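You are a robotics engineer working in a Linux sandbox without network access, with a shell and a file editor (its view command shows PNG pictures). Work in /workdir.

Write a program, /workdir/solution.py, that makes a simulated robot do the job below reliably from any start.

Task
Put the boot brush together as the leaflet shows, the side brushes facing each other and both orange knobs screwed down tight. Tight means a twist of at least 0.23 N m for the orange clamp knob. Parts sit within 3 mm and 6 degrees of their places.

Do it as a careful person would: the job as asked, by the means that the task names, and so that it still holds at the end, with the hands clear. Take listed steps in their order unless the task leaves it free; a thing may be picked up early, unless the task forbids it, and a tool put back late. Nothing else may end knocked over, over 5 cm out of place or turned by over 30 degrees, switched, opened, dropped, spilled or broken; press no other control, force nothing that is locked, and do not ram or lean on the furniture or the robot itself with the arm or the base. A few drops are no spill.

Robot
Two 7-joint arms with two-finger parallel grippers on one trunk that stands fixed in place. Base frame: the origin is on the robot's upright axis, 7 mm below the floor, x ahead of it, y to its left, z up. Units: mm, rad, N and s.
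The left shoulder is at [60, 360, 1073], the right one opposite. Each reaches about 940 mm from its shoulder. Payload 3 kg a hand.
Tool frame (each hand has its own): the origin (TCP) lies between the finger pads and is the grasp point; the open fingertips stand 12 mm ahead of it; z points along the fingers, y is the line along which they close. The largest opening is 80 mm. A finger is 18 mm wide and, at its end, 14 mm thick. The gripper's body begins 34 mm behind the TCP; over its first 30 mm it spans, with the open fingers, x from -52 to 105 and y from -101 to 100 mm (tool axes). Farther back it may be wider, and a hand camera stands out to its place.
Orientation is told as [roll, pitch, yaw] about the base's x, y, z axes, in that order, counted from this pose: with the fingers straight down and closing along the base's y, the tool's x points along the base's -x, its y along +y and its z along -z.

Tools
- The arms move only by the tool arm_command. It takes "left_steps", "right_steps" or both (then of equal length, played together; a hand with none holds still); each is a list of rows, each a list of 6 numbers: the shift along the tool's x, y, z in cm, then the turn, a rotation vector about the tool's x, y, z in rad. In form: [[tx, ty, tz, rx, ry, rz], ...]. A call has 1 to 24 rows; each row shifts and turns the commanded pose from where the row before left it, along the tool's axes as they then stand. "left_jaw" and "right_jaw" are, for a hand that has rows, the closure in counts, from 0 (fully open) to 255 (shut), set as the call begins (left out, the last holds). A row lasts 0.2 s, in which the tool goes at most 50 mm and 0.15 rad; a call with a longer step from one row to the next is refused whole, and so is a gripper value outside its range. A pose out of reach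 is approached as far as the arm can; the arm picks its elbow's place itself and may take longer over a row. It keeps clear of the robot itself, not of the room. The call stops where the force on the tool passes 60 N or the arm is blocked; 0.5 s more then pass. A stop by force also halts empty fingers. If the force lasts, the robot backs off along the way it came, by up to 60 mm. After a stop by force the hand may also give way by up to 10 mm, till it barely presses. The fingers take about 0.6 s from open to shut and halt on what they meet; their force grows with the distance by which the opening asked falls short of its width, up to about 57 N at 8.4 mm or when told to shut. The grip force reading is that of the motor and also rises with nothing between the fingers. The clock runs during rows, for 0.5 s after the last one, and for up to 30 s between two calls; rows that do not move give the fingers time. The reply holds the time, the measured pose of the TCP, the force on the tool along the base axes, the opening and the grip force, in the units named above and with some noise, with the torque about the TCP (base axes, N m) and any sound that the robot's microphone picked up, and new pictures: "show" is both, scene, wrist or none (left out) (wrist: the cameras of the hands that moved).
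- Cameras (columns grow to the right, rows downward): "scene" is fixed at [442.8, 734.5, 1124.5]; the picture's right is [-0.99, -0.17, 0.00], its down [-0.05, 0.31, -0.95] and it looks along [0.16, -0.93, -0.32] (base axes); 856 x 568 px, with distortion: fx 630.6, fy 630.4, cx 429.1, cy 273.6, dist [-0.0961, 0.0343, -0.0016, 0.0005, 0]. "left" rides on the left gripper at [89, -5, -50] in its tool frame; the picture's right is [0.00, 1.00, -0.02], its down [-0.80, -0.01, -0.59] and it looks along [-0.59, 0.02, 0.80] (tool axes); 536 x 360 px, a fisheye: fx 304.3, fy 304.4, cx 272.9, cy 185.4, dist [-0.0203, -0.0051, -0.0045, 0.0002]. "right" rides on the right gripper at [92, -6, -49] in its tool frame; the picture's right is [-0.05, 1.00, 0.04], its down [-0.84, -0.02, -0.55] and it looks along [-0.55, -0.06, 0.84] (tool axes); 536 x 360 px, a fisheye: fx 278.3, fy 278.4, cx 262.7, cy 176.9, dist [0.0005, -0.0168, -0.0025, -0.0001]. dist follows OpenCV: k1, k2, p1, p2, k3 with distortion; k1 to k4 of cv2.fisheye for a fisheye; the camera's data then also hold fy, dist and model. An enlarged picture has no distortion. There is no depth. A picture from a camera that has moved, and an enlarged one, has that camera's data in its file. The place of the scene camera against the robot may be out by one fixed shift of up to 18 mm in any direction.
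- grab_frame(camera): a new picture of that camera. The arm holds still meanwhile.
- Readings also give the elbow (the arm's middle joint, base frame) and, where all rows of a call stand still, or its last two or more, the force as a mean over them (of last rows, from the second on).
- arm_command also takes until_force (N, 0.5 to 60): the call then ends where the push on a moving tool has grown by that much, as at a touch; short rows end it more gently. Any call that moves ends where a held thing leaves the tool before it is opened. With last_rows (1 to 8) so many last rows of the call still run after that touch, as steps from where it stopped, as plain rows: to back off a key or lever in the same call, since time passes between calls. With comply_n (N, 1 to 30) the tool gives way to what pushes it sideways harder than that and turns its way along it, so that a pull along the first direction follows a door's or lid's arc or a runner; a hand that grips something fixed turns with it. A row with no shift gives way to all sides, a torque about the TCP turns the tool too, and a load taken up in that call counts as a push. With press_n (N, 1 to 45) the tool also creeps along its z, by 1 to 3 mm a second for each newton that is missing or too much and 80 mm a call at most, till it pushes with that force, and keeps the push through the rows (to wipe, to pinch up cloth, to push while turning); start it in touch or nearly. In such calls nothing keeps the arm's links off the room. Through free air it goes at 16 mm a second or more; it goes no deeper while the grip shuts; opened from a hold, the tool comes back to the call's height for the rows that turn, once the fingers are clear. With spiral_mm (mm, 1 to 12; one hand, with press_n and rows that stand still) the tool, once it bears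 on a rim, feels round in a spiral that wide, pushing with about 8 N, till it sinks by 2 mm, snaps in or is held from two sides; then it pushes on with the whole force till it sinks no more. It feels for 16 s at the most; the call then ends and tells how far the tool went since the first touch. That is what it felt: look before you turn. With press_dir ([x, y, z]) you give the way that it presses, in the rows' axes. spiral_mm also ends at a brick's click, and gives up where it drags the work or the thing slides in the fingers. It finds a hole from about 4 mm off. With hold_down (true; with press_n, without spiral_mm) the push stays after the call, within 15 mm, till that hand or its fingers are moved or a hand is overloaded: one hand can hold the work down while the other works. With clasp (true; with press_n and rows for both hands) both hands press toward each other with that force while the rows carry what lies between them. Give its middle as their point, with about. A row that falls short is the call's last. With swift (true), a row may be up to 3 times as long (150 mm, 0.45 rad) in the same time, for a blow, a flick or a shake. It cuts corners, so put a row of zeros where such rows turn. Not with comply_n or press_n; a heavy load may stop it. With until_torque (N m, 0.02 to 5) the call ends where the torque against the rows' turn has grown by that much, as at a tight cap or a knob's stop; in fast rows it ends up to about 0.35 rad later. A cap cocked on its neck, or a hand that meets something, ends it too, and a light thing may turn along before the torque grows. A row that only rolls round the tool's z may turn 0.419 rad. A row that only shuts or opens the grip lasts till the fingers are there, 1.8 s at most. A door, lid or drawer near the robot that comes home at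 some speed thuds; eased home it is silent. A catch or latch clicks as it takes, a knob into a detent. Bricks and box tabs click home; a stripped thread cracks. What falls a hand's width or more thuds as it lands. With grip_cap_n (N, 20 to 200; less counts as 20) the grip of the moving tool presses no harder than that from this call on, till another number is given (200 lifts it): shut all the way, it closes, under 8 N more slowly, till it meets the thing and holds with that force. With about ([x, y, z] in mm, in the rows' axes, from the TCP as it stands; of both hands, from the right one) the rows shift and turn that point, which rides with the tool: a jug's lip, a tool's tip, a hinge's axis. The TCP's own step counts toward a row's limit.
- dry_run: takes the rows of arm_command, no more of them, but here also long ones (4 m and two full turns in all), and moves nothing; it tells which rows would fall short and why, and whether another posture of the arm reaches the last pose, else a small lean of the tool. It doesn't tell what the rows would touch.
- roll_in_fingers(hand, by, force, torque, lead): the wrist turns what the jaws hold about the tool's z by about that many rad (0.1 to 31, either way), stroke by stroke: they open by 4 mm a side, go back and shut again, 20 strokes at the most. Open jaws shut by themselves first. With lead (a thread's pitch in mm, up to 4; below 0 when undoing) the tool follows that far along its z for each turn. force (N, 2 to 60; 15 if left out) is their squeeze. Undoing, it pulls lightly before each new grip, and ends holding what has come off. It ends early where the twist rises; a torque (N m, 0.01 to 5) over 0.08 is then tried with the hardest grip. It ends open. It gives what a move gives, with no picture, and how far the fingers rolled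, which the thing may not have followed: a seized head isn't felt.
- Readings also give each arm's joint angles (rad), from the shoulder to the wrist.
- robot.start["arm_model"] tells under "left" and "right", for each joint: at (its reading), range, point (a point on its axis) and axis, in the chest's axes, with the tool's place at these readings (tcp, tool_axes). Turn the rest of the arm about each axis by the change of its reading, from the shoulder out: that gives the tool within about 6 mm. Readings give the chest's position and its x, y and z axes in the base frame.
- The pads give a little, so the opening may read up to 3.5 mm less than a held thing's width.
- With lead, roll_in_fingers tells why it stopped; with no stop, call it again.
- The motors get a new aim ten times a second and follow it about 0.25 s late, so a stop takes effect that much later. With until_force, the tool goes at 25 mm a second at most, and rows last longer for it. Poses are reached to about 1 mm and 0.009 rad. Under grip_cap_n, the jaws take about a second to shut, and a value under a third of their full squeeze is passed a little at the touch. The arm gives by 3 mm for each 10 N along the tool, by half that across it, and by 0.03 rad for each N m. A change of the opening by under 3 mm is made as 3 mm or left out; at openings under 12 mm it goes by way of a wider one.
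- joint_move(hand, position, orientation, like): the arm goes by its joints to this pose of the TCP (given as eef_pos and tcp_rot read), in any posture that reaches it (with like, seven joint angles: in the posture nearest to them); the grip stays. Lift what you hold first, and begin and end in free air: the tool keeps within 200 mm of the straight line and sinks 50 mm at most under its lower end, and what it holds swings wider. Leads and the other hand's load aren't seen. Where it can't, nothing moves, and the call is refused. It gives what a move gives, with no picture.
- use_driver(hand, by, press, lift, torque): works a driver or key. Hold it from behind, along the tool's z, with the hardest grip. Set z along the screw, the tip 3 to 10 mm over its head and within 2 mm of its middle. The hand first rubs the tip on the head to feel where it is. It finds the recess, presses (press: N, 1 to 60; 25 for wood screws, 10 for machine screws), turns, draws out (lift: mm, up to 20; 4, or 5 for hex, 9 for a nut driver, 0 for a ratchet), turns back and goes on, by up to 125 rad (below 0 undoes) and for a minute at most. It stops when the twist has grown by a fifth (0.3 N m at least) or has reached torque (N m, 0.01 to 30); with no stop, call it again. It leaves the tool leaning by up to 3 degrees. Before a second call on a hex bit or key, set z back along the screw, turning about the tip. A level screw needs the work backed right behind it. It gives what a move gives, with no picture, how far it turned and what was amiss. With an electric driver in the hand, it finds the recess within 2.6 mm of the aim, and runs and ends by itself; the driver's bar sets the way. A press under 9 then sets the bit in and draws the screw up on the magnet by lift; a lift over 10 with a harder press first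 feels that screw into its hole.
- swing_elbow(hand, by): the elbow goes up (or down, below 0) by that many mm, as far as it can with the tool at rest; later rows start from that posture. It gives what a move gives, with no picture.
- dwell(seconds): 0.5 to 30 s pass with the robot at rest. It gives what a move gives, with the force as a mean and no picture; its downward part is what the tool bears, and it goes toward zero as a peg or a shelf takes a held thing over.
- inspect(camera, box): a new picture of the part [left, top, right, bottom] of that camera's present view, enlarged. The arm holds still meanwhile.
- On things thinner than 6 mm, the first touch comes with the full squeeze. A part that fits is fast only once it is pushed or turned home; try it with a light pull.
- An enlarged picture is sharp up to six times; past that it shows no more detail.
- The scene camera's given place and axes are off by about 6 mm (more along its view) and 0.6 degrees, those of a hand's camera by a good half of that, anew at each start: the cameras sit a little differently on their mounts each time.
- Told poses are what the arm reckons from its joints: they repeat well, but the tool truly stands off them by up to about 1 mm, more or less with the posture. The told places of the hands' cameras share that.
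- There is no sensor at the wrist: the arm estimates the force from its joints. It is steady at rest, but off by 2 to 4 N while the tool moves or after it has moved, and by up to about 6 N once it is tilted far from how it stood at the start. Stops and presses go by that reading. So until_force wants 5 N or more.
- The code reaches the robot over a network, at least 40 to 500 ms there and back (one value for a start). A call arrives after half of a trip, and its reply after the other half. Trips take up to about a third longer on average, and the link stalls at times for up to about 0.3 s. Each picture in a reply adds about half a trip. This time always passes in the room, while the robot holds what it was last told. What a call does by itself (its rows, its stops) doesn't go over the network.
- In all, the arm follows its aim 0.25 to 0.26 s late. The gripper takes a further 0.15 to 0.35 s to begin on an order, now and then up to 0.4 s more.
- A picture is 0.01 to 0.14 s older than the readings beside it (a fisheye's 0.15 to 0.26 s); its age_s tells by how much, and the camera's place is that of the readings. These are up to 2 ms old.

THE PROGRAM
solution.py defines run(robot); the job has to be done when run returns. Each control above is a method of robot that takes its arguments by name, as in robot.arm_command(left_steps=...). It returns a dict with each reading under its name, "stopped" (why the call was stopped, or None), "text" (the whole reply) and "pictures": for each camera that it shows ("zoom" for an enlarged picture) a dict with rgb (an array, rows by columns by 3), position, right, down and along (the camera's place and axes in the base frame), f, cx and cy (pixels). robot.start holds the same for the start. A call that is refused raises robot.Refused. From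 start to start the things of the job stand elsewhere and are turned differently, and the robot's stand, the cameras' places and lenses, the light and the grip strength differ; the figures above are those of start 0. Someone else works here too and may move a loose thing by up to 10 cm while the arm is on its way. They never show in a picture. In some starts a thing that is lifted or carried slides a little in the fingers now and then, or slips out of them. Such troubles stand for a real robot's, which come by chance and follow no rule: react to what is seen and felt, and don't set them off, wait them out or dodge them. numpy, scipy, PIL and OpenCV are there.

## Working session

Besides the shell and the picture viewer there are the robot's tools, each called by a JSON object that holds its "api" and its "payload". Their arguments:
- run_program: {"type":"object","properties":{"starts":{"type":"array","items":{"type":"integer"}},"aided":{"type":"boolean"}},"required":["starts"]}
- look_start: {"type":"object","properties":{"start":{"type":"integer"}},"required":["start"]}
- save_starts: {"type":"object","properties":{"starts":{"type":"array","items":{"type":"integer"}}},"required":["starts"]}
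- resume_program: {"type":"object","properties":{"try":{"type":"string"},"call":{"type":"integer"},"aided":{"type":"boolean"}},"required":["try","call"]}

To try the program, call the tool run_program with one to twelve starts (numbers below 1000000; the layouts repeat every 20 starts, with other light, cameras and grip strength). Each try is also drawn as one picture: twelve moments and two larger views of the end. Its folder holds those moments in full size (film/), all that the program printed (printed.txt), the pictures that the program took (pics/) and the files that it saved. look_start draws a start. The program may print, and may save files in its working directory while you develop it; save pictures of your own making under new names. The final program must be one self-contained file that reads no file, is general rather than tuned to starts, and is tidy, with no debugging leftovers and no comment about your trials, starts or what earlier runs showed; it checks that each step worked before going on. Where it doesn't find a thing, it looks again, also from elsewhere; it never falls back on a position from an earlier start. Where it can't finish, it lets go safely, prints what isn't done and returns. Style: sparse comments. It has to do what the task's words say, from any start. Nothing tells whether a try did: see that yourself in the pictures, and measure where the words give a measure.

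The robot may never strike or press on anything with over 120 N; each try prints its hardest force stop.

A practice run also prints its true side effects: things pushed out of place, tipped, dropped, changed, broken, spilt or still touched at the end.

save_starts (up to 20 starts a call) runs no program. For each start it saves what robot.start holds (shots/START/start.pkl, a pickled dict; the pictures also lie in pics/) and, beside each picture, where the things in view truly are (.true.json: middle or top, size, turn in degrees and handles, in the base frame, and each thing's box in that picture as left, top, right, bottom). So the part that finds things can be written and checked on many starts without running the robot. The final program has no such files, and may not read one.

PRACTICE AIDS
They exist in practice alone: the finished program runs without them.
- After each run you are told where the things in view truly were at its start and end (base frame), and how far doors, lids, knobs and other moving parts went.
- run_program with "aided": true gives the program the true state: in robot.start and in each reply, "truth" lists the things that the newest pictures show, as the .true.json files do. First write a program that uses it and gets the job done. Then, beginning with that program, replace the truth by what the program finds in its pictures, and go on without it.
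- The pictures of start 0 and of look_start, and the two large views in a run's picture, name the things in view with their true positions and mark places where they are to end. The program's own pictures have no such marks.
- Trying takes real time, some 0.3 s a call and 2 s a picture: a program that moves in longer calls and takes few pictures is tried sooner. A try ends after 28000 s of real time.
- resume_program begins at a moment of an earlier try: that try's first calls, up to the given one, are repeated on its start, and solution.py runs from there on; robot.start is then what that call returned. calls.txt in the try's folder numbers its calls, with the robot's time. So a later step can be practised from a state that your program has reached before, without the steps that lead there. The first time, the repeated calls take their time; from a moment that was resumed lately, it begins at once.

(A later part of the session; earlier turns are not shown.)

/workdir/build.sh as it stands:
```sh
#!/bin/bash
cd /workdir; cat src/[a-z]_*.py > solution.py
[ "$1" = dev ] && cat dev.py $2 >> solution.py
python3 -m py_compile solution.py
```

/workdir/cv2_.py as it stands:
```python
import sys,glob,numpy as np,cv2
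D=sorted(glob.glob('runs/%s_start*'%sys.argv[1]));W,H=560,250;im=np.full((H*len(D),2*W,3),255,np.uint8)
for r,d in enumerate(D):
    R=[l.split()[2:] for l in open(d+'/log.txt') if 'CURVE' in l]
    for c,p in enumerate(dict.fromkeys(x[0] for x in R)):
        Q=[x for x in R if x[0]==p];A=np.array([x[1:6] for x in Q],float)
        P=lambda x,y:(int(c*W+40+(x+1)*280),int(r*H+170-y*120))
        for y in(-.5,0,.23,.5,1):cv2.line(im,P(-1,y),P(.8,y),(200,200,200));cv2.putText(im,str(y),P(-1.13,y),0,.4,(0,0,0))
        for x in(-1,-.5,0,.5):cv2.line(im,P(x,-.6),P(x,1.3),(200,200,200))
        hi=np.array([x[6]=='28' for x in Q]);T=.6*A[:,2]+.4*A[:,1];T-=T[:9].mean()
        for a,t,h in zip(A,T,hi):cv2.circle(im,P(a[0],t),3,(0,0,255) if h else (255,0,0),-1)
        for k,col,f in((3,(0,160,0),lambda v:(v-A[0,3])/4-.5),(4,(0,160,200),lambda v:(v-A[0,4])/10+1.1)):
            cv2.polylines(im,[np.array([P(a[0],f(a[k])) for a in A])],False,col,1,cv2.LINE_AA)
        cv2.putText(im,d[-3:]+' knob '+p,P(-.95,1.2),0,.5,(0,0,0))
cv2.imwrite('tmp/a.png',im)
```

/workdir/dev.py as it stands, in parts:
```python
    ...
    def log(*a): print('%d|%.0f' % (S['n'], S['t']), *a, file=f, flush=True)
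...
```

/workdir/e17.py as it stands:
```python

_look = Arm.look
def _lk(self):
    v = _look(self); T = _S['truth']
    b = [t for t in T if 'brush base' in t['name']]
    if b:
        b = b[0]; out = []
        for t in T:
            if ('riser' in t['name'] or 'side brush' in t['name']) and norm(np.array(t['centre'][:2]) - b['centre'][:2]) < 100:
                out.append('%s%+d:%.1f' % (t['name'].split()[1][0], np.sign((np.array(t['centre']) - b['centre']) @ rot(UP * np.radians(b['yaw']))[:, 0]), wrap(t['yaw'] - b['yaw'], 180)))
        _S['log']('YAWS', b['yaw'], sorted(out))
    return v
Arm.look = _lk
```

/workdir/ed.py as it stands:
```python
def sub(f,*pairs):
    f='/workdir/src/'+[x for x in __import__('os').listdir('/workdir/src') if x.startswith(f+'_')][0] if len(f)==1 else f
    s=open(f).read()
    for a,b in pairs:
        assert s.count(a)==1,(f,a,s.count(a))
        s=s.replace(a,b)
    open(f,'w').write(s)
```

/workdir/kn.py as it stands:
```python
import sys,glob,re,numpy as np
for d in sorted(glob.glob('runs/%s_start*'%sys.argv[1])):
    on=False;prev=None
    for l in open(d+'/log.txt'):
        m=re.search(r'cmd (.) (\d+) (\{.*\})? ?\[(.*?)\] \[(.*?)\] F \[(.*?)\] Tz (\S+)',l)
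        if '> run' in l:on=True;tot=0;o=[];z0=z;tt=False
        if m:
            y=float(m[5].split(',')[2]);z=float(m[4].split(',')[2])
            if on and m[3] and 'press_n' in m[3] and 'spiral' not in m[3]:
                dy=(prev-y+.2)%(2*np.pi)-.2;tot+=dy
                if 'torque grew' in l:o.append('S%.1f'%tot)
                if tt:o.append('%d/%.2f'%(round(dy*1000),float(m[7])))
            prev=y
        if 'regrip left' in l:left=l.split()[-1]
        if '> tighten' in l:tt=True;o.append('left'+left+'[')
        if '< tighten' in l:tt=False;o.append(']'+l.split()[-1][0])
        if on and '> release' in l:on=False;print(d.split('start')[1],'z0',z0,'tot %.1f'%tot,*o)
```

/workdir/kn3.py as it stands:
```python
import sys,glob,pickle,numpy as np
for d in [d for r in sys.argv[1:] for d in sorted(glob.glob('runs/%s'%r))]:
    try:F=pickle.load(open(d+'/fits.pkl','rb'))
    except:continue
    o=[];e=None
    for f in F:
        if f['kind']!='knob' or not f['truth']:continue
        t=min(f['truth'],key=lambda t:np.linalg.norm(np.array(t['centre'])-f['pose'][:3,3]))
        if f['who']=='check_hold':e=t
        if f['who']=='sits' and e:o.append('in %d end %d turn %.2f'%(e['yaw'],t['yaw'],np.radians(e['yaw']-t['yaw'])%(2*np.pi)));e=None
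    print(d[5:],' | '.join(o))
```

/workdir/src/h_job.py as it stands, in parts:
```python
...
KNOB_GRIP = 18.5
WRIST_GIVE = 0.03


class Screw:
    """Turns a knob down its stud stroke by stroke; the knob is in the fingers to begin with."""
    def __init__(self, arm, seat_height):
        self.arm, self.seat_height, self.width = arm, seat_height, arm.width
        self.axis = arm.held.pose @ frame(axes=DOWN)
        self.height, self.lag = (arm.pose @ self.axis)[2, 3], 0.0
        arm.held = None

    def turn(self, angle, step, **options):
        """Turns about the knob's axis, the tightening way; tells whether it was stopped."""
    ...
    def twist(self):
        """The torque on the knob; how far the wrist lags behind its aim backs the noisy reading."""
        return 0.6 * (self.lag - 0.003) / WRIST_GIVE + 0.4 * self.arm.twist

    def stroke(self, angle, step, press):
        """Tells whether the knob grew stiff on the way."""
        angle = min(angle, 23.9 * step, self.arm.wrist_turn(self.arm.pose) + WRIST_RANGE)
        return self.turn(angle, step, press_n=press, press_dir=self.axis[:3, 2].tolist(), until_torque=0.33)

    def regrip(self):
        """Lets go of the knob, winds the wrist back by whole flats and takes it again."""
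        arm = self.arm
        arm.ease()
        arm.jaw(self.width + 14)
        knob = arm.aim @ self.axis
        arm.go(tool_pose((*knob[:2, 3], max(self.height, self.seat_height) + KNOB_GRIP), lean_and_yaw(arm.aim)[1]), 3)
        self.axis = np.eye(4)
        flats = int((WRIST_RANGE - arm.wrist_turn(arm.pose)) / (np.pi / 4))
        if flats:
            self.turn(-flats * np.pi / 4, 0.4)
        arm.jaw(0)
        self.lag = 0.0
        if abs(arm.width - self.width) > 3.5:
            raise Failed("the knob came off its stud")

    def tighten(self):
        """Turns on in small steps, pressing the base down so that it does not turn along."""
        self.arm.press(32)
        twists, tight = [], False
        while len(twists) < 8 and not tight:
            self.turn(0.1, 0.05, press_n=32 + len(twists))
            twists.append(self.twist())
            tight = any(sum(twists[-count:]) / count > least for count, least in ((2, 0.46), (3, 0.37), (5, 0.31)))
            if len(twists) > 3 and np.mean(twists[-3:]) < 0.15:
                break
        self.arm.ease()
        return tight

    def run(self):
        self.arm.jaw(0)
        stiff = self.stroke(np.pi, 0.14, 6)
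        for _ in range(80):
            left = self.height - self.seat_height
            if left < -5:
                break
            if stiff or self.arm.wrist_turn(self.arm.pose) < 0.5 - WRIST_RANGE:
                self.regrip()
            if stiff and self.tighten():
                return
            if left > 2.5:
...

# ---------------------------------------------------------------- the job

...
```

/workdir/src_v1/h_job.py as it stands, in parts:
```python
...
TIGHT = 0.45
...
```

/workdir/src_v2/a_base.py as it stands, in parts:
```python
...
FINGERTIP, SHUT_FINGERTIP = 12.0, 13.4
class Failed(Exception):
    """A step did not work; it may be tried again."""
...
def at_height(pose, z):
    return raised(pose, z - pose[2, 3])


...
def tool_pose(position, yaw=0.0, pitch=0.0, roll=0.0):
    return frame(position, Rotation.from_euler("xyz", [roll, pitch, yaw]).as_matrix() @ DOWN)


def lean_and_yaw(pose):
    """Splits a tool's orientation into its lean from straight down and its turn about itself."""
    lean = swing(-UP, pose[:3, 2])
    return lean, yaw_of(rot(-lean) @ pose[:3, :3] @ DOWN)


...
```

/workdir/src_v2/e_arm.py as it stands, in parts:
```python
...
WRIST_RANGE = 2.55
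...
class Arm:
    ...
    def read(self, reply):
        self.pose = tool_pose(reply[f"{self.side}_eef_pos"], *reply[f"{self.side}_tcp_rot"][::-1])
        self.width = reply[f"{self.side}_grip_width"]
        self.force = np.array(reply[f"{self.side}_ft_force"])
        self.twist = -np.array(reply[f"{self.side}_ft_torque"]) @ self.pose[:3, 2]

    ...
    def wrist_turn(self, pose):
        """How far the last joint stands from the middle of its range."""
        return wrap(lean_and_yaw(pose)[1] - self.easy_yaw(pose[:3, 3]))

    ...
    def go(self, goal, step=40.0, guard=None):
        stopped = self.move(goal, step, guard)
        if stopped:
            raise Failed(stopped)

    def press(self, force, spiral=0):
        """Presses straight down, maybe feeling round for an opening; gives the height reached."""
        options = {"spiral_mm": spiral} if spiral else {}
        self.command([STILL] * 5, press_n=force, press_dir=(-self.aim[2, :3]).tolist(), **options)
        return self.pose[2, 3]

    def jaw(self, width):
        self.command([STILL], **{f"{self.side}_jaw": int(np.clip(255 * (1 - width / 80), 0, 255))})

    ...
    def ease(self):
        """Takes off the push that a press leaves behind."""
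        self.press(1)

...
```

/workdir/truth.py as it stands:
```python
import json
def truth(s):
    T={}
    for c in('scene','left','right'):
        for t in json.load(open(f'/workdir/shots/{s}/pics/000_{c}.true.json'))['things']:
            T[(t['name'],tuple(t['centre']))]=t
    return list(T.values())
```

{"api": "run_program", "payload": {"starts": [327,335,408,404], "aided": true}}

```text
start 327: the program ran to its end; ended at 964 s after 554 calls; force stops 0; side effects: none; picture: runs/054_start327/film.png
truly, at the start (base frame, mm): boot brush base middle [676.0, -72.0, 789.0], turned 81.0 degrees; flat tread brush middle [496.0, 64.0, 762.0], turned -94.0 degrees; black riser middle [419.0, 0.0, 763.0], turned 25.0 degrees; dark side brush middle [520.0, -230.0, 758.0], turned -176.0 degrees; flat tread brush middle [657.0, 178.0, 762.0], turned 88.0 degrees; black riser middle [462.0, -104.0, 763.0], turned -64.0 degrees; dark side brush middle [428.0, -271.0, 758.0], turned 153.0 degrees; orange clamp knob middle [544.0, 193.0, 751.0], turned -165.0 degrees; orange clamp knob middle [646.0, -224.0, 751.0], turned 167.0 degrees; silver stud middle [509.0, 243.0, 765.0], turned -51.0 degrees; red heel stud middle [480.0, 278.0, 768.0], turned -51.0 degrees; silver stud middle [452.0, 312.0, 765.0], turned -51.0 degrees; long stud block middle [466.0, 295.0, 752.0], turned -51.0 degrees; silver stud middle [424.0, 347.0, 765.0], turned -51.0 degrees
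truly, at the end (base frame, mm): boot brush base middle [676.0, -72.0, 789.0], turned 81.0 degrees; flat tread brush middle [706.0, -77.0, 773.0], turned -99.0 degrees; black riser middle [662.0, -160.0, 774.0], turned 81.0 degrees; dark side brush middle [664.0, -148.0, 809.0], turned 81.0 degrees; flat tread brush middle [645.0, -68.0, 773.0], turned 81.0 degrees; black riser middle [689.0, 15.0, 774.0], turned -99.0 degrees; dark side brush middle [687.0, 3.0, 809.0], turned -99.0 degrees; orange clamp knob middle [689.0, 15.0, 832.0], turned -67.0 degrees; orange clamp knob middle [662.0, -159.0, 832.0], turned -156.0 degrees; silver stud middle [424.0, 347.0, 765.0], turned -51.0 degrees; silver stud middle [452.0, 312.0, 765.0], turned -51.0 degrees; red heel stud middle [480.0, 278.0, 768.0], turned -51.0 degrees; long stud block middle [466.0, 295.0, 752.0], turned -51.0 degrees; silver stud middle [509.0, 243.0, 765.0], turned -51.0 degrees
0

start 335: the program ran to its end; ended at 1204 s after 679 calls; force stops 0; side effects: none; picture: runs/054_start335/film.png
truly, at the start (base frame, mm): boot brush base middle [768.0, -138.0, 791.0], turned 100.0 degrees; flat tread brush middle [570.0, 12.0, 762.0], turned -87.0 degrees; black riser middle [861.0, 49.0, 764.0], turned 0.0 degrees; dark side brush middle [721.0, 60.0, 758.0], turned -147.0 degrees; flat tread brush middle [565.0, -190.0, 762.0], turned 2.0 degrees; black riser middle [487.0, -309.0, 764.0], turned -96.0 degrees; dark side brush middle [761.0, -355.0, 758.0], turned 150.0 degrees; orange clamp knob middle [623.0, 131.0, 751.0], turned 147.0 degrees; orange clamp knob middle [502.0, -386.0, 751.0], turned -163.0 degrees; silver stud middle [588.0, 205.0, 765.0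], turned -129.0 degrees; red heel stud middle [616.0, 239.0, 767.0], turned -129.0 degrees; silver stud middle [645.0, 274.0, 765.0], turned -129.0 degrees; long stud block middle [630.0, 257.0, 751.0], turned -129.0 degrees; silver stud middle [673.0, 309.0, 765.0], turned -129.0 degrees
truly, at the end (base frame, mm): boot brush base middle [762.0, -137.0, 791.0], turned 98.0 degrees; flat tread brush middle [794.0, -132.0, 774.0], turned -82.0 degrees; black riser middle [775.0, -230.0, 775.0], turned -82.0 degrees; dark side brush middle [773.0, -218.0, 812.0], turned 96.0 degrees; flat tread brush middle [730.0, -141.0, 774.0], turned 98.0 degrees; black riser middle [749.0, -44.0, 775.0], turned -83.0 degrees; dark side brush middle [751.0, -57.0, 812.0], turned -82.0 degrees; orange clamp knob middle [775.0, -230.0, 836.0], turned 102.0 degrees; orange clamp knob middle [749.0, -44.0, 837.0], turned 149.0 degrees; silver stud middle [645.0, 274.0, 765.0], turned -129.0 degrees; silver stud middle [673.0, 309.0, 765.0], turned -129.0 degrees; red heel stud middle [616.0, 239.0, 767.0], turned -129.0 degrees; short stud block middle [674.0, 497.0, 751.0], turned -86.0 degrees; long stud block middle [630.0, 257.0, 751.0], turned -129.0 degrees; silver stud middle [588.0, 205.0, 765.0], turned -129.0 degrees
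4 the riser slipped out of the fingers; the fingers did not close on the riser

start 408: the program ran to its end; ended at 902 s after 500 calls; force stops 0; side effects: none; picture: runs/054_start408/film.png
truly, at the start (base frame, mm): boot brush base middle [655.0, -3.0, 793.0], turned -88.0 degrees; flat tread brush middle [575.0, 203.0, 764.0], turned 63.0 degrees; black riser middle [450.0, 132.0, 765.0], turned -165.0 degrees; dark side brush middle [729.0, 304.0, 760.0], turned 55.0 degrees; flat tread brush middle [509.0, -247.0, 764.0], turned -118.0 degrees; black riser middle [651.0, -221.0, 765.0], turned 2.0 degrees; dark side brush middle [479.0, 2.0, 760.0], turned -89.0 degrees; orange clamp knob middle [621.0, 300.0, 752.0], turned 79.0 degrees; orange clamp knob middle [439.0, -160.0, 752.0], turned -80.0 degrees; silver stud middle [521.0, 348.0, 766.0], turned -75.0 degrees; red heel stud middle [510.0, 391.0, 769.0], turned -75.0 degrees; long stud block middle [504.0, 413.0, 753.0], turned -75.0 degrees; silver stud middle [498.0, 435.0, 766.0], turned -75.0 degrees; silver stud middle [486.0, 478.0, 766.0], turned -75.0 degrees; boot brush leaflet middle [893.0, -36.0, 877.0], turned -96.0 degrees
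truly, at the end (base frame, mm): boot brush base middle [655.0, -2.0, 793.0], turned -95.0 degrees; flat tread brush middle [689.0, -5.0, 776.0], turned -95.0 degrees; black riser middle [648.0, -97.0, 777.0], turned 84.0 degrees; dark side brush middle [649.0, -84.0, 814.0], turned 85.0 degrees; flat tread brush middle [623.0, 1.0, 776.0], turned -95.0 degrees; black riser middle [663.0, 92.0, 777.0], turned 85.0 degrees; dark side brush middle [663.0, 79.0, 814.0], turned -95.0 degrees; orange clamp knob middle [663.0, 92.0, 839.0], turned -136.0 degrees; orange clamp knob middle [647.0, -97.0, 839.0], turned 134.0 degrees; red heel stud middle [510.0, 391.0, 769.0], turned -75.0 degrees; silver stud middle [521.0, 348.0, 766.0], turned -75.0 degrees; long stud block middle [504.0, 413.0, 753.0], turned -75.0 degrees
truly, parts that move: light switch rocker turns from -7 (shut) to 7 (open) degrees: 7 at the start, 7 to 7 on the way, 7 at the end
0

start 404: the program ran to its end; ended at 856 s after 465 calls; force stops 0; side effects: none; picture: runs/054_start404/film.png
truly, at the start (base frame, mm): boot brush base middle [711.0, -88.0, 781.0], turned 87.0 degrees; flat tread brush middle [701.0, 166.0, 753.0], turned -33.0 degrees; black riser middle [528.0, 183.0, 754.0], turned -125.0 degrees; dark side brush middle [507.0, 87.0, 749.0], turned -174.0 degrees; flat tread brush middle [746.0, -281.0, 753.0], turned -138.0 degrees; black riser middle [611.0, -311.0, 754.0], turned 122.0 degrees; dark side brush middle [552.0, -201.0, 749.0], turned 118.0 degrees; orange clamp knob middle [561.0, 253.0, 742.0], turned 48.0 degrees; orange clamp knob middle [470.0, -236.0, 742.0], turned -144.0 degrees; silver stud middle [632.0, 367.0, 756.0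], turned -59.0 degrees
truly, at the end (base frame, mm): boot brush base middle [709.0, -87.0, 781.0], turned 86.0 degrees; flat tread brush middle [677.0, -84.0, 764.0], turned -94.0 degrees; black riser middle [703.0, -176.0, 766.0], turned 87.0 degrees; dark side brush middle [704.0, -163.0, 801.0], turned 86.0 degrees; flat tread brush middle [740.0, -89.0, 764.0], turned -94.0 degrees; black riser middle [715.0, 2.0, 766.0], turned 86.0 degrees; dark side brush middle [715.0, -9.0, 801.0], turned -94.0 degrees; orange clamp knob middle [715.0, 2.0, 824.0], turned -140.0 degrees; orange clamp knob middle [702.0, -176.0, 824.0], turned 130.0 degrees; red heel stud middle [609.0, 406.0, 759.0], turned -59.0 degrees; long stud block middle [598.0, 425.0, 743.0], turned -59.0 degrees; silver stud middle [632.0, 367.0, 756.0], turned -59.0 degrees
0
```

```bash
cd /workdir && python3 cv2_.py 054
```

```text
(no output)
```

View /workdir/tmp/a.png

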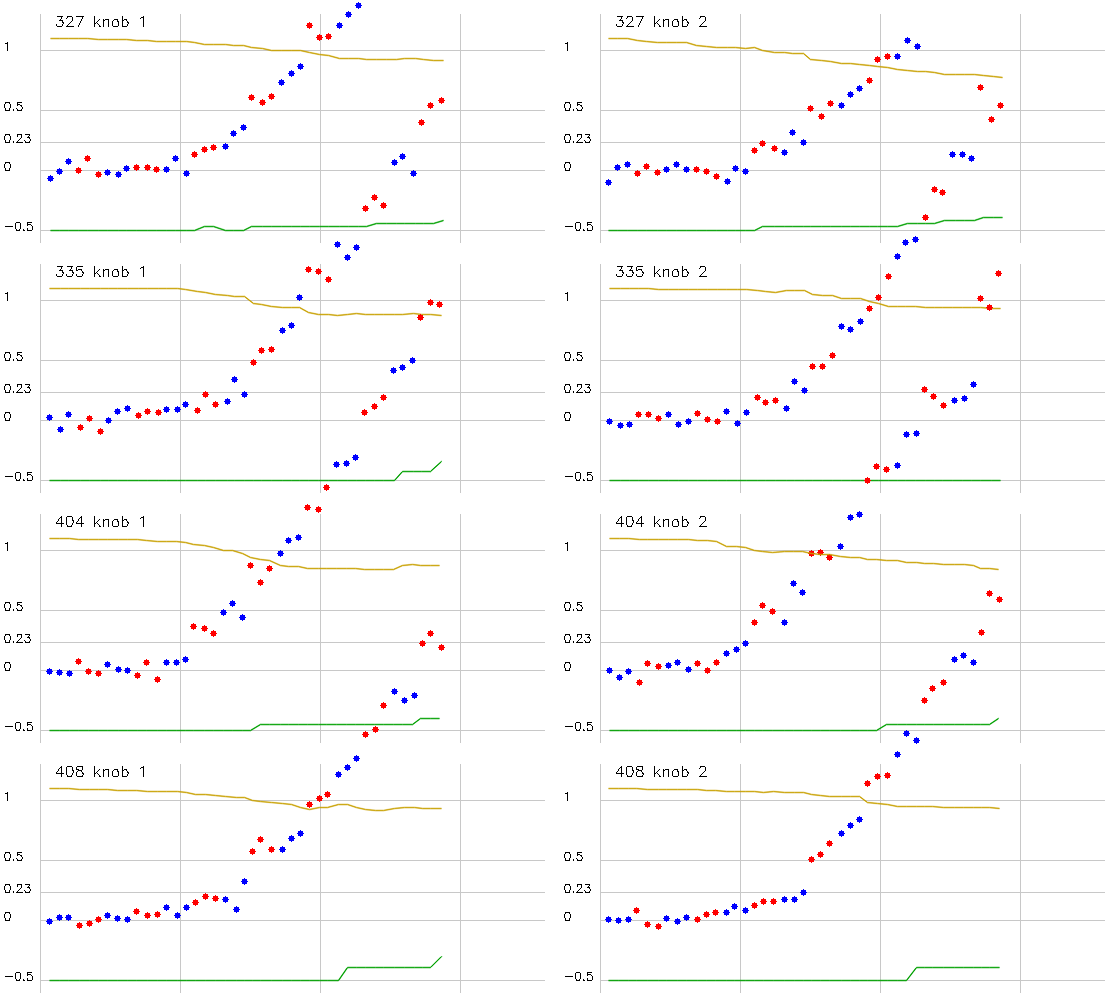

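```bash
cd /workdir && sed -i 's/T=.6\*A\[:,2\]+.4\*A\[:,1\]/T=.6*(.035*np.arange(1,len(A)+1)-1-A[:,0])\/.03+.4*A[:,1]/' cv2_.py && cat >> cv2_.py <<'E'
for d in D:
    R=[l.split()[2:] for l in open(d+'/log.txt') if 'CURVE' in l]
    for p in '12':
        A=np.array([x[1:7] for x in R if x[0]==p],float);L=(.035*np.arange(1,len(A)+1)-1-A[:,0])/.03;o=[]
        for T in(L,A[:,1]):
            b=T[:9].mean();m=A[:,0]>-.35;c=np.linalg.lstsq(np.c_[np.ones(m.sum()),A[m,0],A[m,5]>5],T[m]-b,rcond=None)[0];o.append('base %.2f at0 %.2f slope %.2f press %+.2f'%(b,*c))
        print(d[-3:],p,' | '.join(o))
E
python3 cv2_.py 054
```

```text
327 1 base 0.09 at0 0.41 slope 0.91 press +0.11 | base -0.07 at0 0.42 slope 0.77 press +0.08
327 2 base 0.21 at0 0.40 slope 0.96 press +0.12 | base -0.16 at0 0.38 slope 0.90 press +0.15
335 1 base -0.03 at0 0.61 slope 1.61 press +0.09 | base -0.09 at0 0.61 slope 1.30 press +0.01
335 2 base 0.00 at0 0.67 slope 1.79 press -0.01 | base -0.02 at0 0.55 slope 1.29 press -0.02
404 1 base 0.06 at0 0.71 slope 1.29 press +0.09 | base -0.12 at0 0.62 slope 1.39 press +0.07
404 2 base 0.03 at0 0.63 slope 1.27 press +0.22 | base -0.02 at0 0.35 slope 0.87 press +0.26
408 1 base 0.04 at0 0.51 slope 1.33 press +0.13 | base -0.12 at0 0.54 slope 1.21 press +0.14
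408 2 base 0.16 at0 0.49 slope 1.32 press +0.20 | base 0.02 at0 0.44 slope 1.33 press +0.04
```

View /workdir/tmp/a.png

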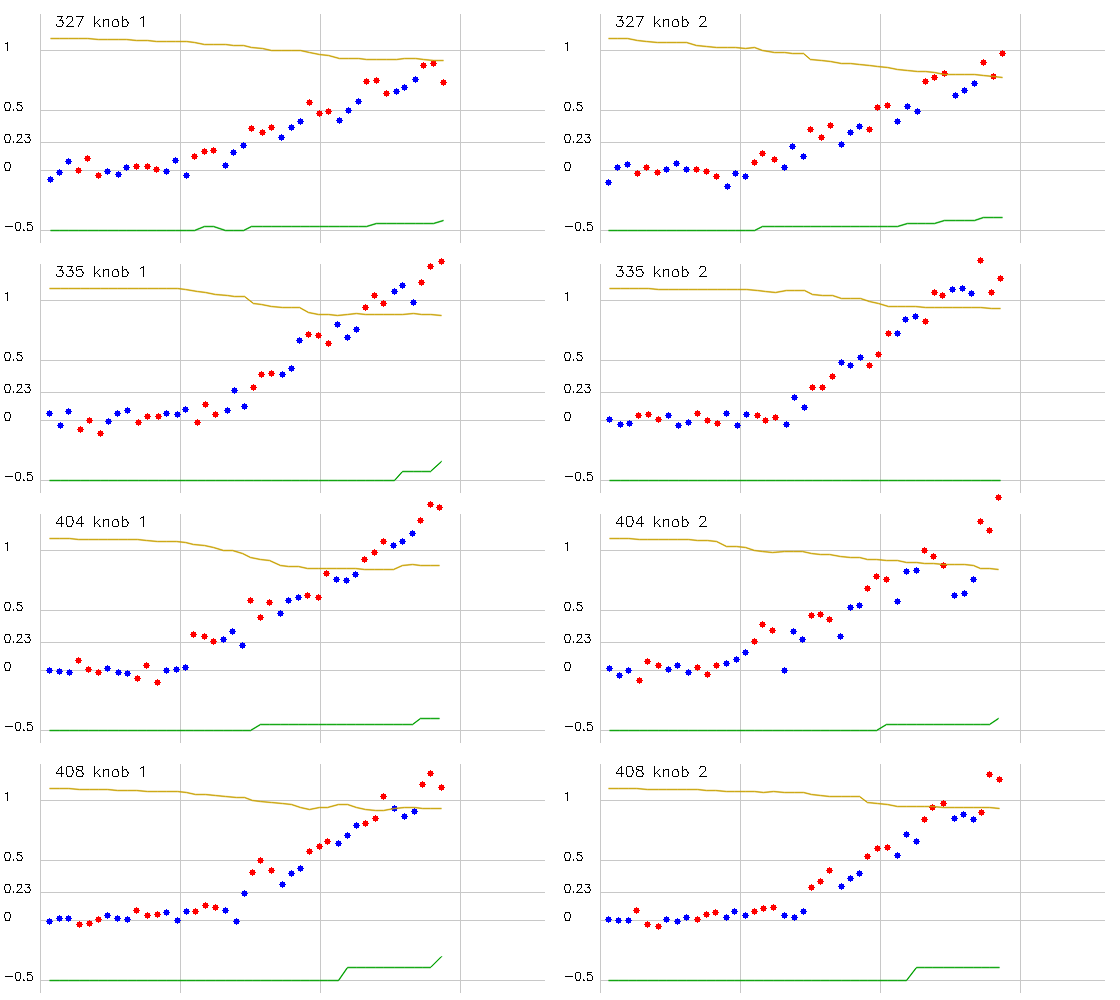

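```bash
cd /workdir && cp -r src src_v3 && python3 - <<'E'
from ed import sub
s=open('src/h_job.py').read()
a=s.index("    def regrip(self):");b=s.index("# ---------------------------------------------------------------- the job")
s=s[:a]+'''    def regrip(self):
        """Lets go of the knob, winds the wrist back by whole flats and takes it again."""
        arm = self.arm
        if self.slid_down():
            self.push = max(12.0, 0.7 * self.push)
        arm.ease()
        arm.jaw(self.width + 14)
        place = (*(arm.aim @ self.axis)[:2, 3], max(self.height, self.seat_height) + KNOB_GRIP)
        for _ in range(2):
            arm.go(tool_pose(place, lean_and_yaw(arm.aim)[1]), 3)
            if abs(arm.pose[2, 3] - place[2]) < 1.2:
                break
            arm.aim = at_height(arm.aim, arm.pose[2, 3])
        self.axis = np.eye(4)
        flats = int((WRIST_RANGE - arm.wrist_turn(arm.pose)) / (np.pi / 4))
        if flats:
            self.turn(-flats * np.pi / 4, 0.4)
        arm.jaw(0)
        self.lag = 0.0
        if abs(arm.width - self.width) > 3.5:
            raise Failed("the knob came off its stud")

    def slid_down(self):
        """Whether the fingertips are about to rub on the brush, which would pass for a tight knob."""
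        return self.arm.pose[2, 3] < self.seat_height + FINGERTIP + 2.5

    def riding_up(self):
        """Whether the knob's corners force the fingers apart."""
        return self.arm.width > self.width + 1

    def tighten(self):
        """Turns on in small steps, pressing the base down so that it does not turn along."""
        twists, tight = [], False
        for step in range(11):
            if step == 0 or self.slid_down():
                self.regrip()
                self.arm.press(self.push)
            self.turn(0.1, 0.05, press_n=self.push + step)
            if self.slid_down():
                continue
            twists.append(self.twist())
            tight = (any(sum(twists[-count:]) / count > least for count, least in TIGHT.items())
                     or self.riding_up() and twists[-1] > min(TIGHT.values()))
            if tight or len(twists) > 3 and np.mean(twists[-3:]) < 0.15:
                break
        self.arm.ease()
        return tight

    def run(self):
        self.arm.jaw(0)
        self.width = self.arm.width
        stiff = self.stroke(np.pi, 0.14, 6)
        for _ in range(80):
            left = self.height - self.seat_height
            if left < -5:
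                break
            if stiff and self.tighten():
                return
            if self.slid_down() or self.arm.wrist_turn(self.arm.pose) < 0.5 - WRIST_RANGE:
                self.regrip()
            if left > 2.5:
                stiff = self.stroke(2 * np.pi, 0.4, 8)
            else:
                stiff = self.stroke(1.0, 0.12, 0.8 * self.push) or self.twist() > 0.2 or self.riding_up()
        raise Failed("the knob did not get tight")


'''+s[b:]
open('src/h_job.py','w').write(s)
sub('h',("WRIST_GIVE = 0.03\n","WRIST_GIVE = 0.03\n# The mean twist, over so many last readings, that is safely above the 0.23 N m asked for.\nTIGHT = {2: 0.58, 3: 0.5, 6: 0.35}\n"),
("self.height, self.lag = (arm.pose @ self.axis)[2, 3], 0.0","self.height, self.lag, self.push = (arm.pose @ self.axis)[2, 3], 0.0, 31.0"))
E
awk 'length>120' src/*; ./build.sh dev e17.py
```

```text
(no output)
```

{"api": "run_program", "payload": {"starts": [416,420,447,15], "aided": true}}

```text
start 416: the program ran to its end; ended at 960 s after 451 calls; force stops 0; side effects: none; picture: runs/055_start416/film.png
truly, at the start (base frame, mm): boot brush base middle [675.0, -22.0, 784.0], turned 97.0 degrees; flat tread brush middle [767.0, 217.0, 757.0], turned 15.0 degrees; black riser middle [504.0, 39.0, 758.0], turned -151.0 degrees; dark side brush middle [576.0, 181.0, 753.0], turned -119.0 degrees; flat tread brush middle [717.0, -222.0, 757.0], turned 47.0 degrees; black riser middle [542.0, -255.0, 758.0], turned -104.0 degrees; dark side brush middle [491.0, -169.0, 753.0], turned -2.0 degrees; orange clamp knob middle [558.0, 287.0, 746.0], turned -116.0 degrees; orange clamp knob middle [823.0, -122.0, 746.0], turned -57.0 degrees; silver stud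 middle [474.0, 376.0, 760.0], turned -134.0 degrees; red heel stud middle [506.0, 408.0, 763.0], turned -134.0 degrees; silver stud middle [537.0, 440.0, 760.0], turned -134.0 degrees; long stud block middle [522.0, 424.0, 747.0], turned -134.0 degrees; silver stud middle [569.0, 472.0, 760.0], turned -134.0 degrees
truly, at the end (base frame, mm): boot brush base middle [675.0, -22.0, 784.0], turned 97.0 degrees; flat tread brush middle [644.0, -26.0, 768.0], turned -83.0 degrees; black riser middle [687.0, -110.0, 769.0], turned -84.0 degrees; dark side brush middle [666.0, 55.0, 804.0], turned -83.0 degrees; flat tread brush middle [705.0, -18.0, 768.0], turned 98.0 degrees; black riser middle [664.0, 66.0, 769.0], turned 97.0 degrees; dark side brush middle [685.0, -98.0, 804.0], turned 97.0 degrees; orange clamp knob middle [664.0, 66.0, 827.0], turned -84.0 degrees; orange clamp knob middle [686.0, -110.0, 827.0], turned -36.0 degrees; red heel stud middle [506.0, 408.0, 763.0], turned -134.0 degrees; silver stud middle [474.0, 376.0, 760.0], turned -134.0 degrees; silver stud middle [537.0, 440.0, 760.0], turned -134.0 degrees; silver stud middle [569.0, 472.0, 760.0], turned -134.0 degrees; long stud block middle [522.0, 424.0, 747.0], turned -134.0 degrees; short stud block middle [579.0, 694.0, 760.0], turned -106.0 degrees
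truly, parts that move: light switch rocker turns from -7 (shut) to 7 (open) degrees: 7 at the start, 7 to 7 on the way, 7 at the end
1 the riser is not where it was

start 420: the program ran to its end; ended at 1161 s after 608 calls; force stops 0; side effects: none; picture: runs/055_start420/film.png
truly, at the start (base frame, mm): boot brush base middle [710.0, 14.0, 794.0], turned -10.0 degrees; flat tread brush middle [418.0, -134.0, 766.0], turned 88.0 degrees; black riser middle [612.0, -140.0, 768.0], turned -179.0 degrees; dark side brush middle [492.0, 99.0, 762.0], turned 97.0 degrees; flat tread brush middle [483.0, -203.0, 766.0], turned 76.0 degrees; black riser middle [747.0, -145.0, 768.0], turned -32.0 degrees; dark side brush middle [692.0, -247.0, 762.0], turned -1.0 degrees; orange clamp knob middle [497.0, 247.0, 755.0], turned -51.0 degrees; orange clamp knob middle [481.0, -33.0, 755.0], turned -58.0 degrees; silver stud middle [587.0, 364.0, 769.0], turned -84.0 degrees; red heel stud middle [582.0, 409.0, 772.0], turned -84.0 degrees; long stud block middle [580.0, 431.0, 756.0], turned -84.0 degrees
truly, at the end (base frame, mm): boot brush base middle [672.0, -10.0, 794.0], turned -5.0 degrees; flat tread brush middle [670.0, -42.0, 778.0], turned 175.0 degrees; black riser middle [583.0, -3.0, 779.0], turned -4.0 degrees; dark side brush middle [750.0, -16.0, 815.0], turned 173.0 degrees; flat tread brush middle [675.0, 21.0, 778.0], turned 175.0 degrees; black riser middle [762.0, -18.0, 779.0], turned 174.0 degrees; dark side brush middle [594.0, -3.0, 815.0], turned -6.0 degrees; orange clamp knob middle [582.0, -2.0, 838.0], turned -40.0 degrees; orange clamp knob middle [762.0, -18.0, 838.0], turned 55.0 degrees; red heel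 stud middle [582.0, 409.0, 772.0], turned -84.0 degrees; silver stud middle [587.0, 364.0, 769.0], turned -84.0 degrees; long stud block middle [580.0, 431.0, 756.0], turned -84.0 degrees
3 the riser slipped out of the fingers; the side brush slipped out of the fingers

start 447: the program ran to its end; ended at 849 s after 429 calls; force stops 0; side effects: none; picture: runs/055_start447/film.png
truly, at the start (base frame, mm): boot brush base middle [676.0, -72.0, 789.0], turned 81.0 degrees; flat tread brush middle [496.0, 64.0, 762.0], turned -94.0 degrees; black riser middle [419.0, 0.0, 763.0], turned 25.0 degrees; dark side brush middle [520.0, -230.0, 758.0], turned -176.0 degrees; flat tread brush middle [657.0, 178.0, 762.0], turned 88.0 degrees; black riser middle [462.0, -104.0, 763.0], turned -64.0 degrees; dark side brush middle [428.0, -271.0, 758.0], turned 153.0 degrees; orange clamp knob middle [544.0, 193.0, 751.0], turned -165.0 degrees; orange clamp knob middle [646.0, -224.0, 751.0], turned 167.0 degrees; silver stud middle [509.0, 243.0, 765.0], turned -51.0 degrees; red heel stud middle [480.0, 278.0, 768.0], turned -51.0 degrees; silver stud middle [452.0, 313.0, 765.0], turned -51.0 degrees; long stud block middle [466.0, 295.0, 752.0], turned -51.0 degrees; silver stud middle [424.0, 348.0, 765.0], turned -51.0 degrees
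truly, at the end (base frame, mm): boot brush base middle [683.0, -73.0, 789.0], turned 78.0 degrees; flat tread brush middle [713.0, -80.0, 773.0], turned -102.0 degrees; black riser middle [664.0, -159.0, 774.0], turned 77.0 degrees; dark side brush middle [667.0, -148.0, 809.0], turned 78.0 degrees; flat tread brush middle [653.0, -67.0, 773.0], turned 78.0 degrees; black riser middle [702.0, 13.0, 774.0], turned -102.0 degrees; dark side brush middle [699.0, 1.0, 809.0], turned -103.0 degrees; orange clamp knob middle [702.0, 13.0, 832.0], turned -134.0 degrees; orange clamp knob middle [664.0, -160.0, 832.0], turned -138.0 degrees; silver stud middle [424.0, 348.0, 765.0], turned -51.0 degrees; silver stud middle [452.0, 313.0, 765.0], turned -51.0 degrees; red heel stud middle [480.0, 278.0, 768.0], turned -51.0 degrees; long stud block middle [466.0, 295.0, 752.0], turned -51.0 degrees; silver stud middle [509.0, 243.0, 765.0], turned -51.0 degrees
0

start 15: the program ran to its end; ended at 890 s after 455 calls; force stops 0; side effects: none; picture: runs/055_start15/film.png
truly, at the start (base frame, mm): boot brush base middle [768.0, -138.0, 791.0], turned 100.0 degrees; flat tread brush middle [570.0, 12.0, 762.0], turned -87.0 degrees; black riser middle [861.0, 49.0, 764.0], turned 0.0 degrees; dark side brush middle [721.0, 60.0, 758.0], turned -147.0 degrees; flat tread brush middle [565.0, -190.0, 762.0], turned 2.0 degrees; black riser middle [487.0, -309.0, 764.0], turned -96.0 degrees; dark side brush middle [761.0, -355.0, 758.0], turned 150.0 degrees; orange clamp knob middle [623.0, 131.0, 751.0], turned 147.0 degrees; orange clamp knob middle [502.0, -386.0, 751.0], turned -163.0 degrees; silver stud middle [588.0, 205.0, 765.0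], turned -129.0 degrees; red heel stud middle [616.0, 239.0, 767.0], turned -129.0 degrees; silver stud middle [645.0, 274.0, 765.0], turned -129.0 degrees; long stud block middle [630.0, 257.0, 751.0], turned -129.0 degrees
truly, at the end (base frame, mm): boot brush base middle [787.0, -134.0, 791.0], turned 86.0 degrees; flat tread brush middle [820.0, -137.0, 774.0], turned 86.0 degrees; black riser middle [781.0, -228.0, 775.0], turned 86.0 degrees; dark side brush middle [782.0, -216.0, 812.0], turned 86.0 degrees; flat tread brush middle [754.0, -132.0, 774.0], turned 86.0 degrees; black riser middle [794.0, -40.0, 775.0], turned -93.0 degrees; dark side brush middle [792.0, -54.0, 812.0], turned -94.0 degrees; orange clamp knob middle [781.0, -228.0, 837.0], turned 64.0 degrees; orange clamp knob middle [793.0, -41.0, 837.0], turned 159.0 degrees; silver stud middle [645.0, 274.0, 765.0], turned -129.0 degrees; silver stud middle [673.0, 309.0, 765.0], turned -129.0 degrees; red heel stud middle [616.0, 239.0, 767.0], turned -129.0 degrees; long stud block middle [630.0, 257.0, 751.0], turned -129.0 degrees; silver stud middle [588.0, 205.0, 765.0], turned -129.0 degrees
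1 the tread brush slipped out of the fingers
```

```bash
cd /workdir && python3 kn.py 055; python3 kn2.py 055; python3 kn3.py '055*'
```

```text
15 z0 853.8 tot 45.9 S45.5 left0.1[ -1/-0.18 -2/-0.03 91/0.17 92/0.50 98/0.16 95/0.72 10/0.06 ]T
15 z0 853.0 tot 46.2 S45.7 left0.6[ -9/-0.06 -5/0.22 82/0.49 100/0.66 112/0.27 87/0.79 103/0.36 19/-0.28 ]T
416 z0 839.6 tot 38.5 S38.3 left-0.5[ -5/0.00 -2/0.27 89/0.50 4/0.43 0/0.05 78/0.67 98/0.71 10/0.62 ]T
416 z0 840.6 tot 38.7 S38.1 left-0.5[ -4/0.02 -2/0.02 100/0.21 0/0.11 -2/0.09 92/0.46 96/0.44 100/0.46 103/0.40 101/0.43 5/0.21 ]T
420 z0 850.7 tot 33.7 S32.5 left0.5[ -5/0.19 0/-0.15 82/0.41 103/0.53 112/0.04 1/0.02 -1/0.08 91/0.23 99/0.38 99/0.32 103/0.27 103/0.20 110/-0.17 0/-0.25 ]F S33.5 left-0.4[ -6/-0.17 2/0.13 70/0.68 108/0.49 5/0.24 ]T
420 z0 853.2 tot 33.8 S32.6 left0.3[ -5/-0.11 0/0.12 84/0.54 113/0.27 4/0.10 -4/0.15 97/0.38 95/0.46 98/0.40 105/0.30 111/-0.03 0/0.00 ]F S33.5 left-0.6[ -6/-0.24 0/0.01 85/0.40 101/0.48 104/0.50 10/0.04 ]T
447 z0 847.3 tot 44.6 S35.1 left1.4[ 0/-0.11 0/-0.11 101/0.07 93/0.09 101/-0.17 100/0.19 0/0.07 ]F S43.5 left-0.0[ 0/0.17 2/-0.02 100/-0.12 99/-0.09 101/0.14 96/-0.16 0/0.01 ]F S44.4 left-0.7[ -7/0.17 5/-0.02 73/0.36 98/0.56 7/0.47 ]T
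447 z0 847.3 tot 44.7 S44.4 left-0.2[ -5/-0.02 -3/-0.16 88/0.72 98/0.59 95/0.82 21/0.28 ]T
055 15 r 45.9 x1 tip 5.8>6.1(5.1) n5 T0.72 | r 46.2 x1 tip 5.7>6.6(5.7) n6 T0.36 
055 416 l 38.5 x1 tip 5.7>4.2(0.6) n6 T0.71 | r 38.7 x1 tip 5.4>3.2(-0.4) n9 T0.43 
055 420 l 33.7 x2 tip 4.6>6.4(0.5) n3 T0.49 | r 33.8 x2 tip 4.8>4.8(0.6) n4 T0.50 
055 447 l 44.6 x3 tip 7.7>7.1(6.8) n3 T0.56 | r 44.7 x1 tip 7.7>6.6(6.6) n4 T0.82 
055_start15 in -81 end 170 turn 1.90 | in -172 end 64 turn 2.16
055_start416 in -38 end -84 turn 0.80 | in 7 end -36 turn 0.75
055_start420 in 38 end -40 turn 1.36 | in 131 end 55 turn 1.33
055_start447 in -98 end -133 turn 0.61 | in -100 end -138 turn 0.66
```

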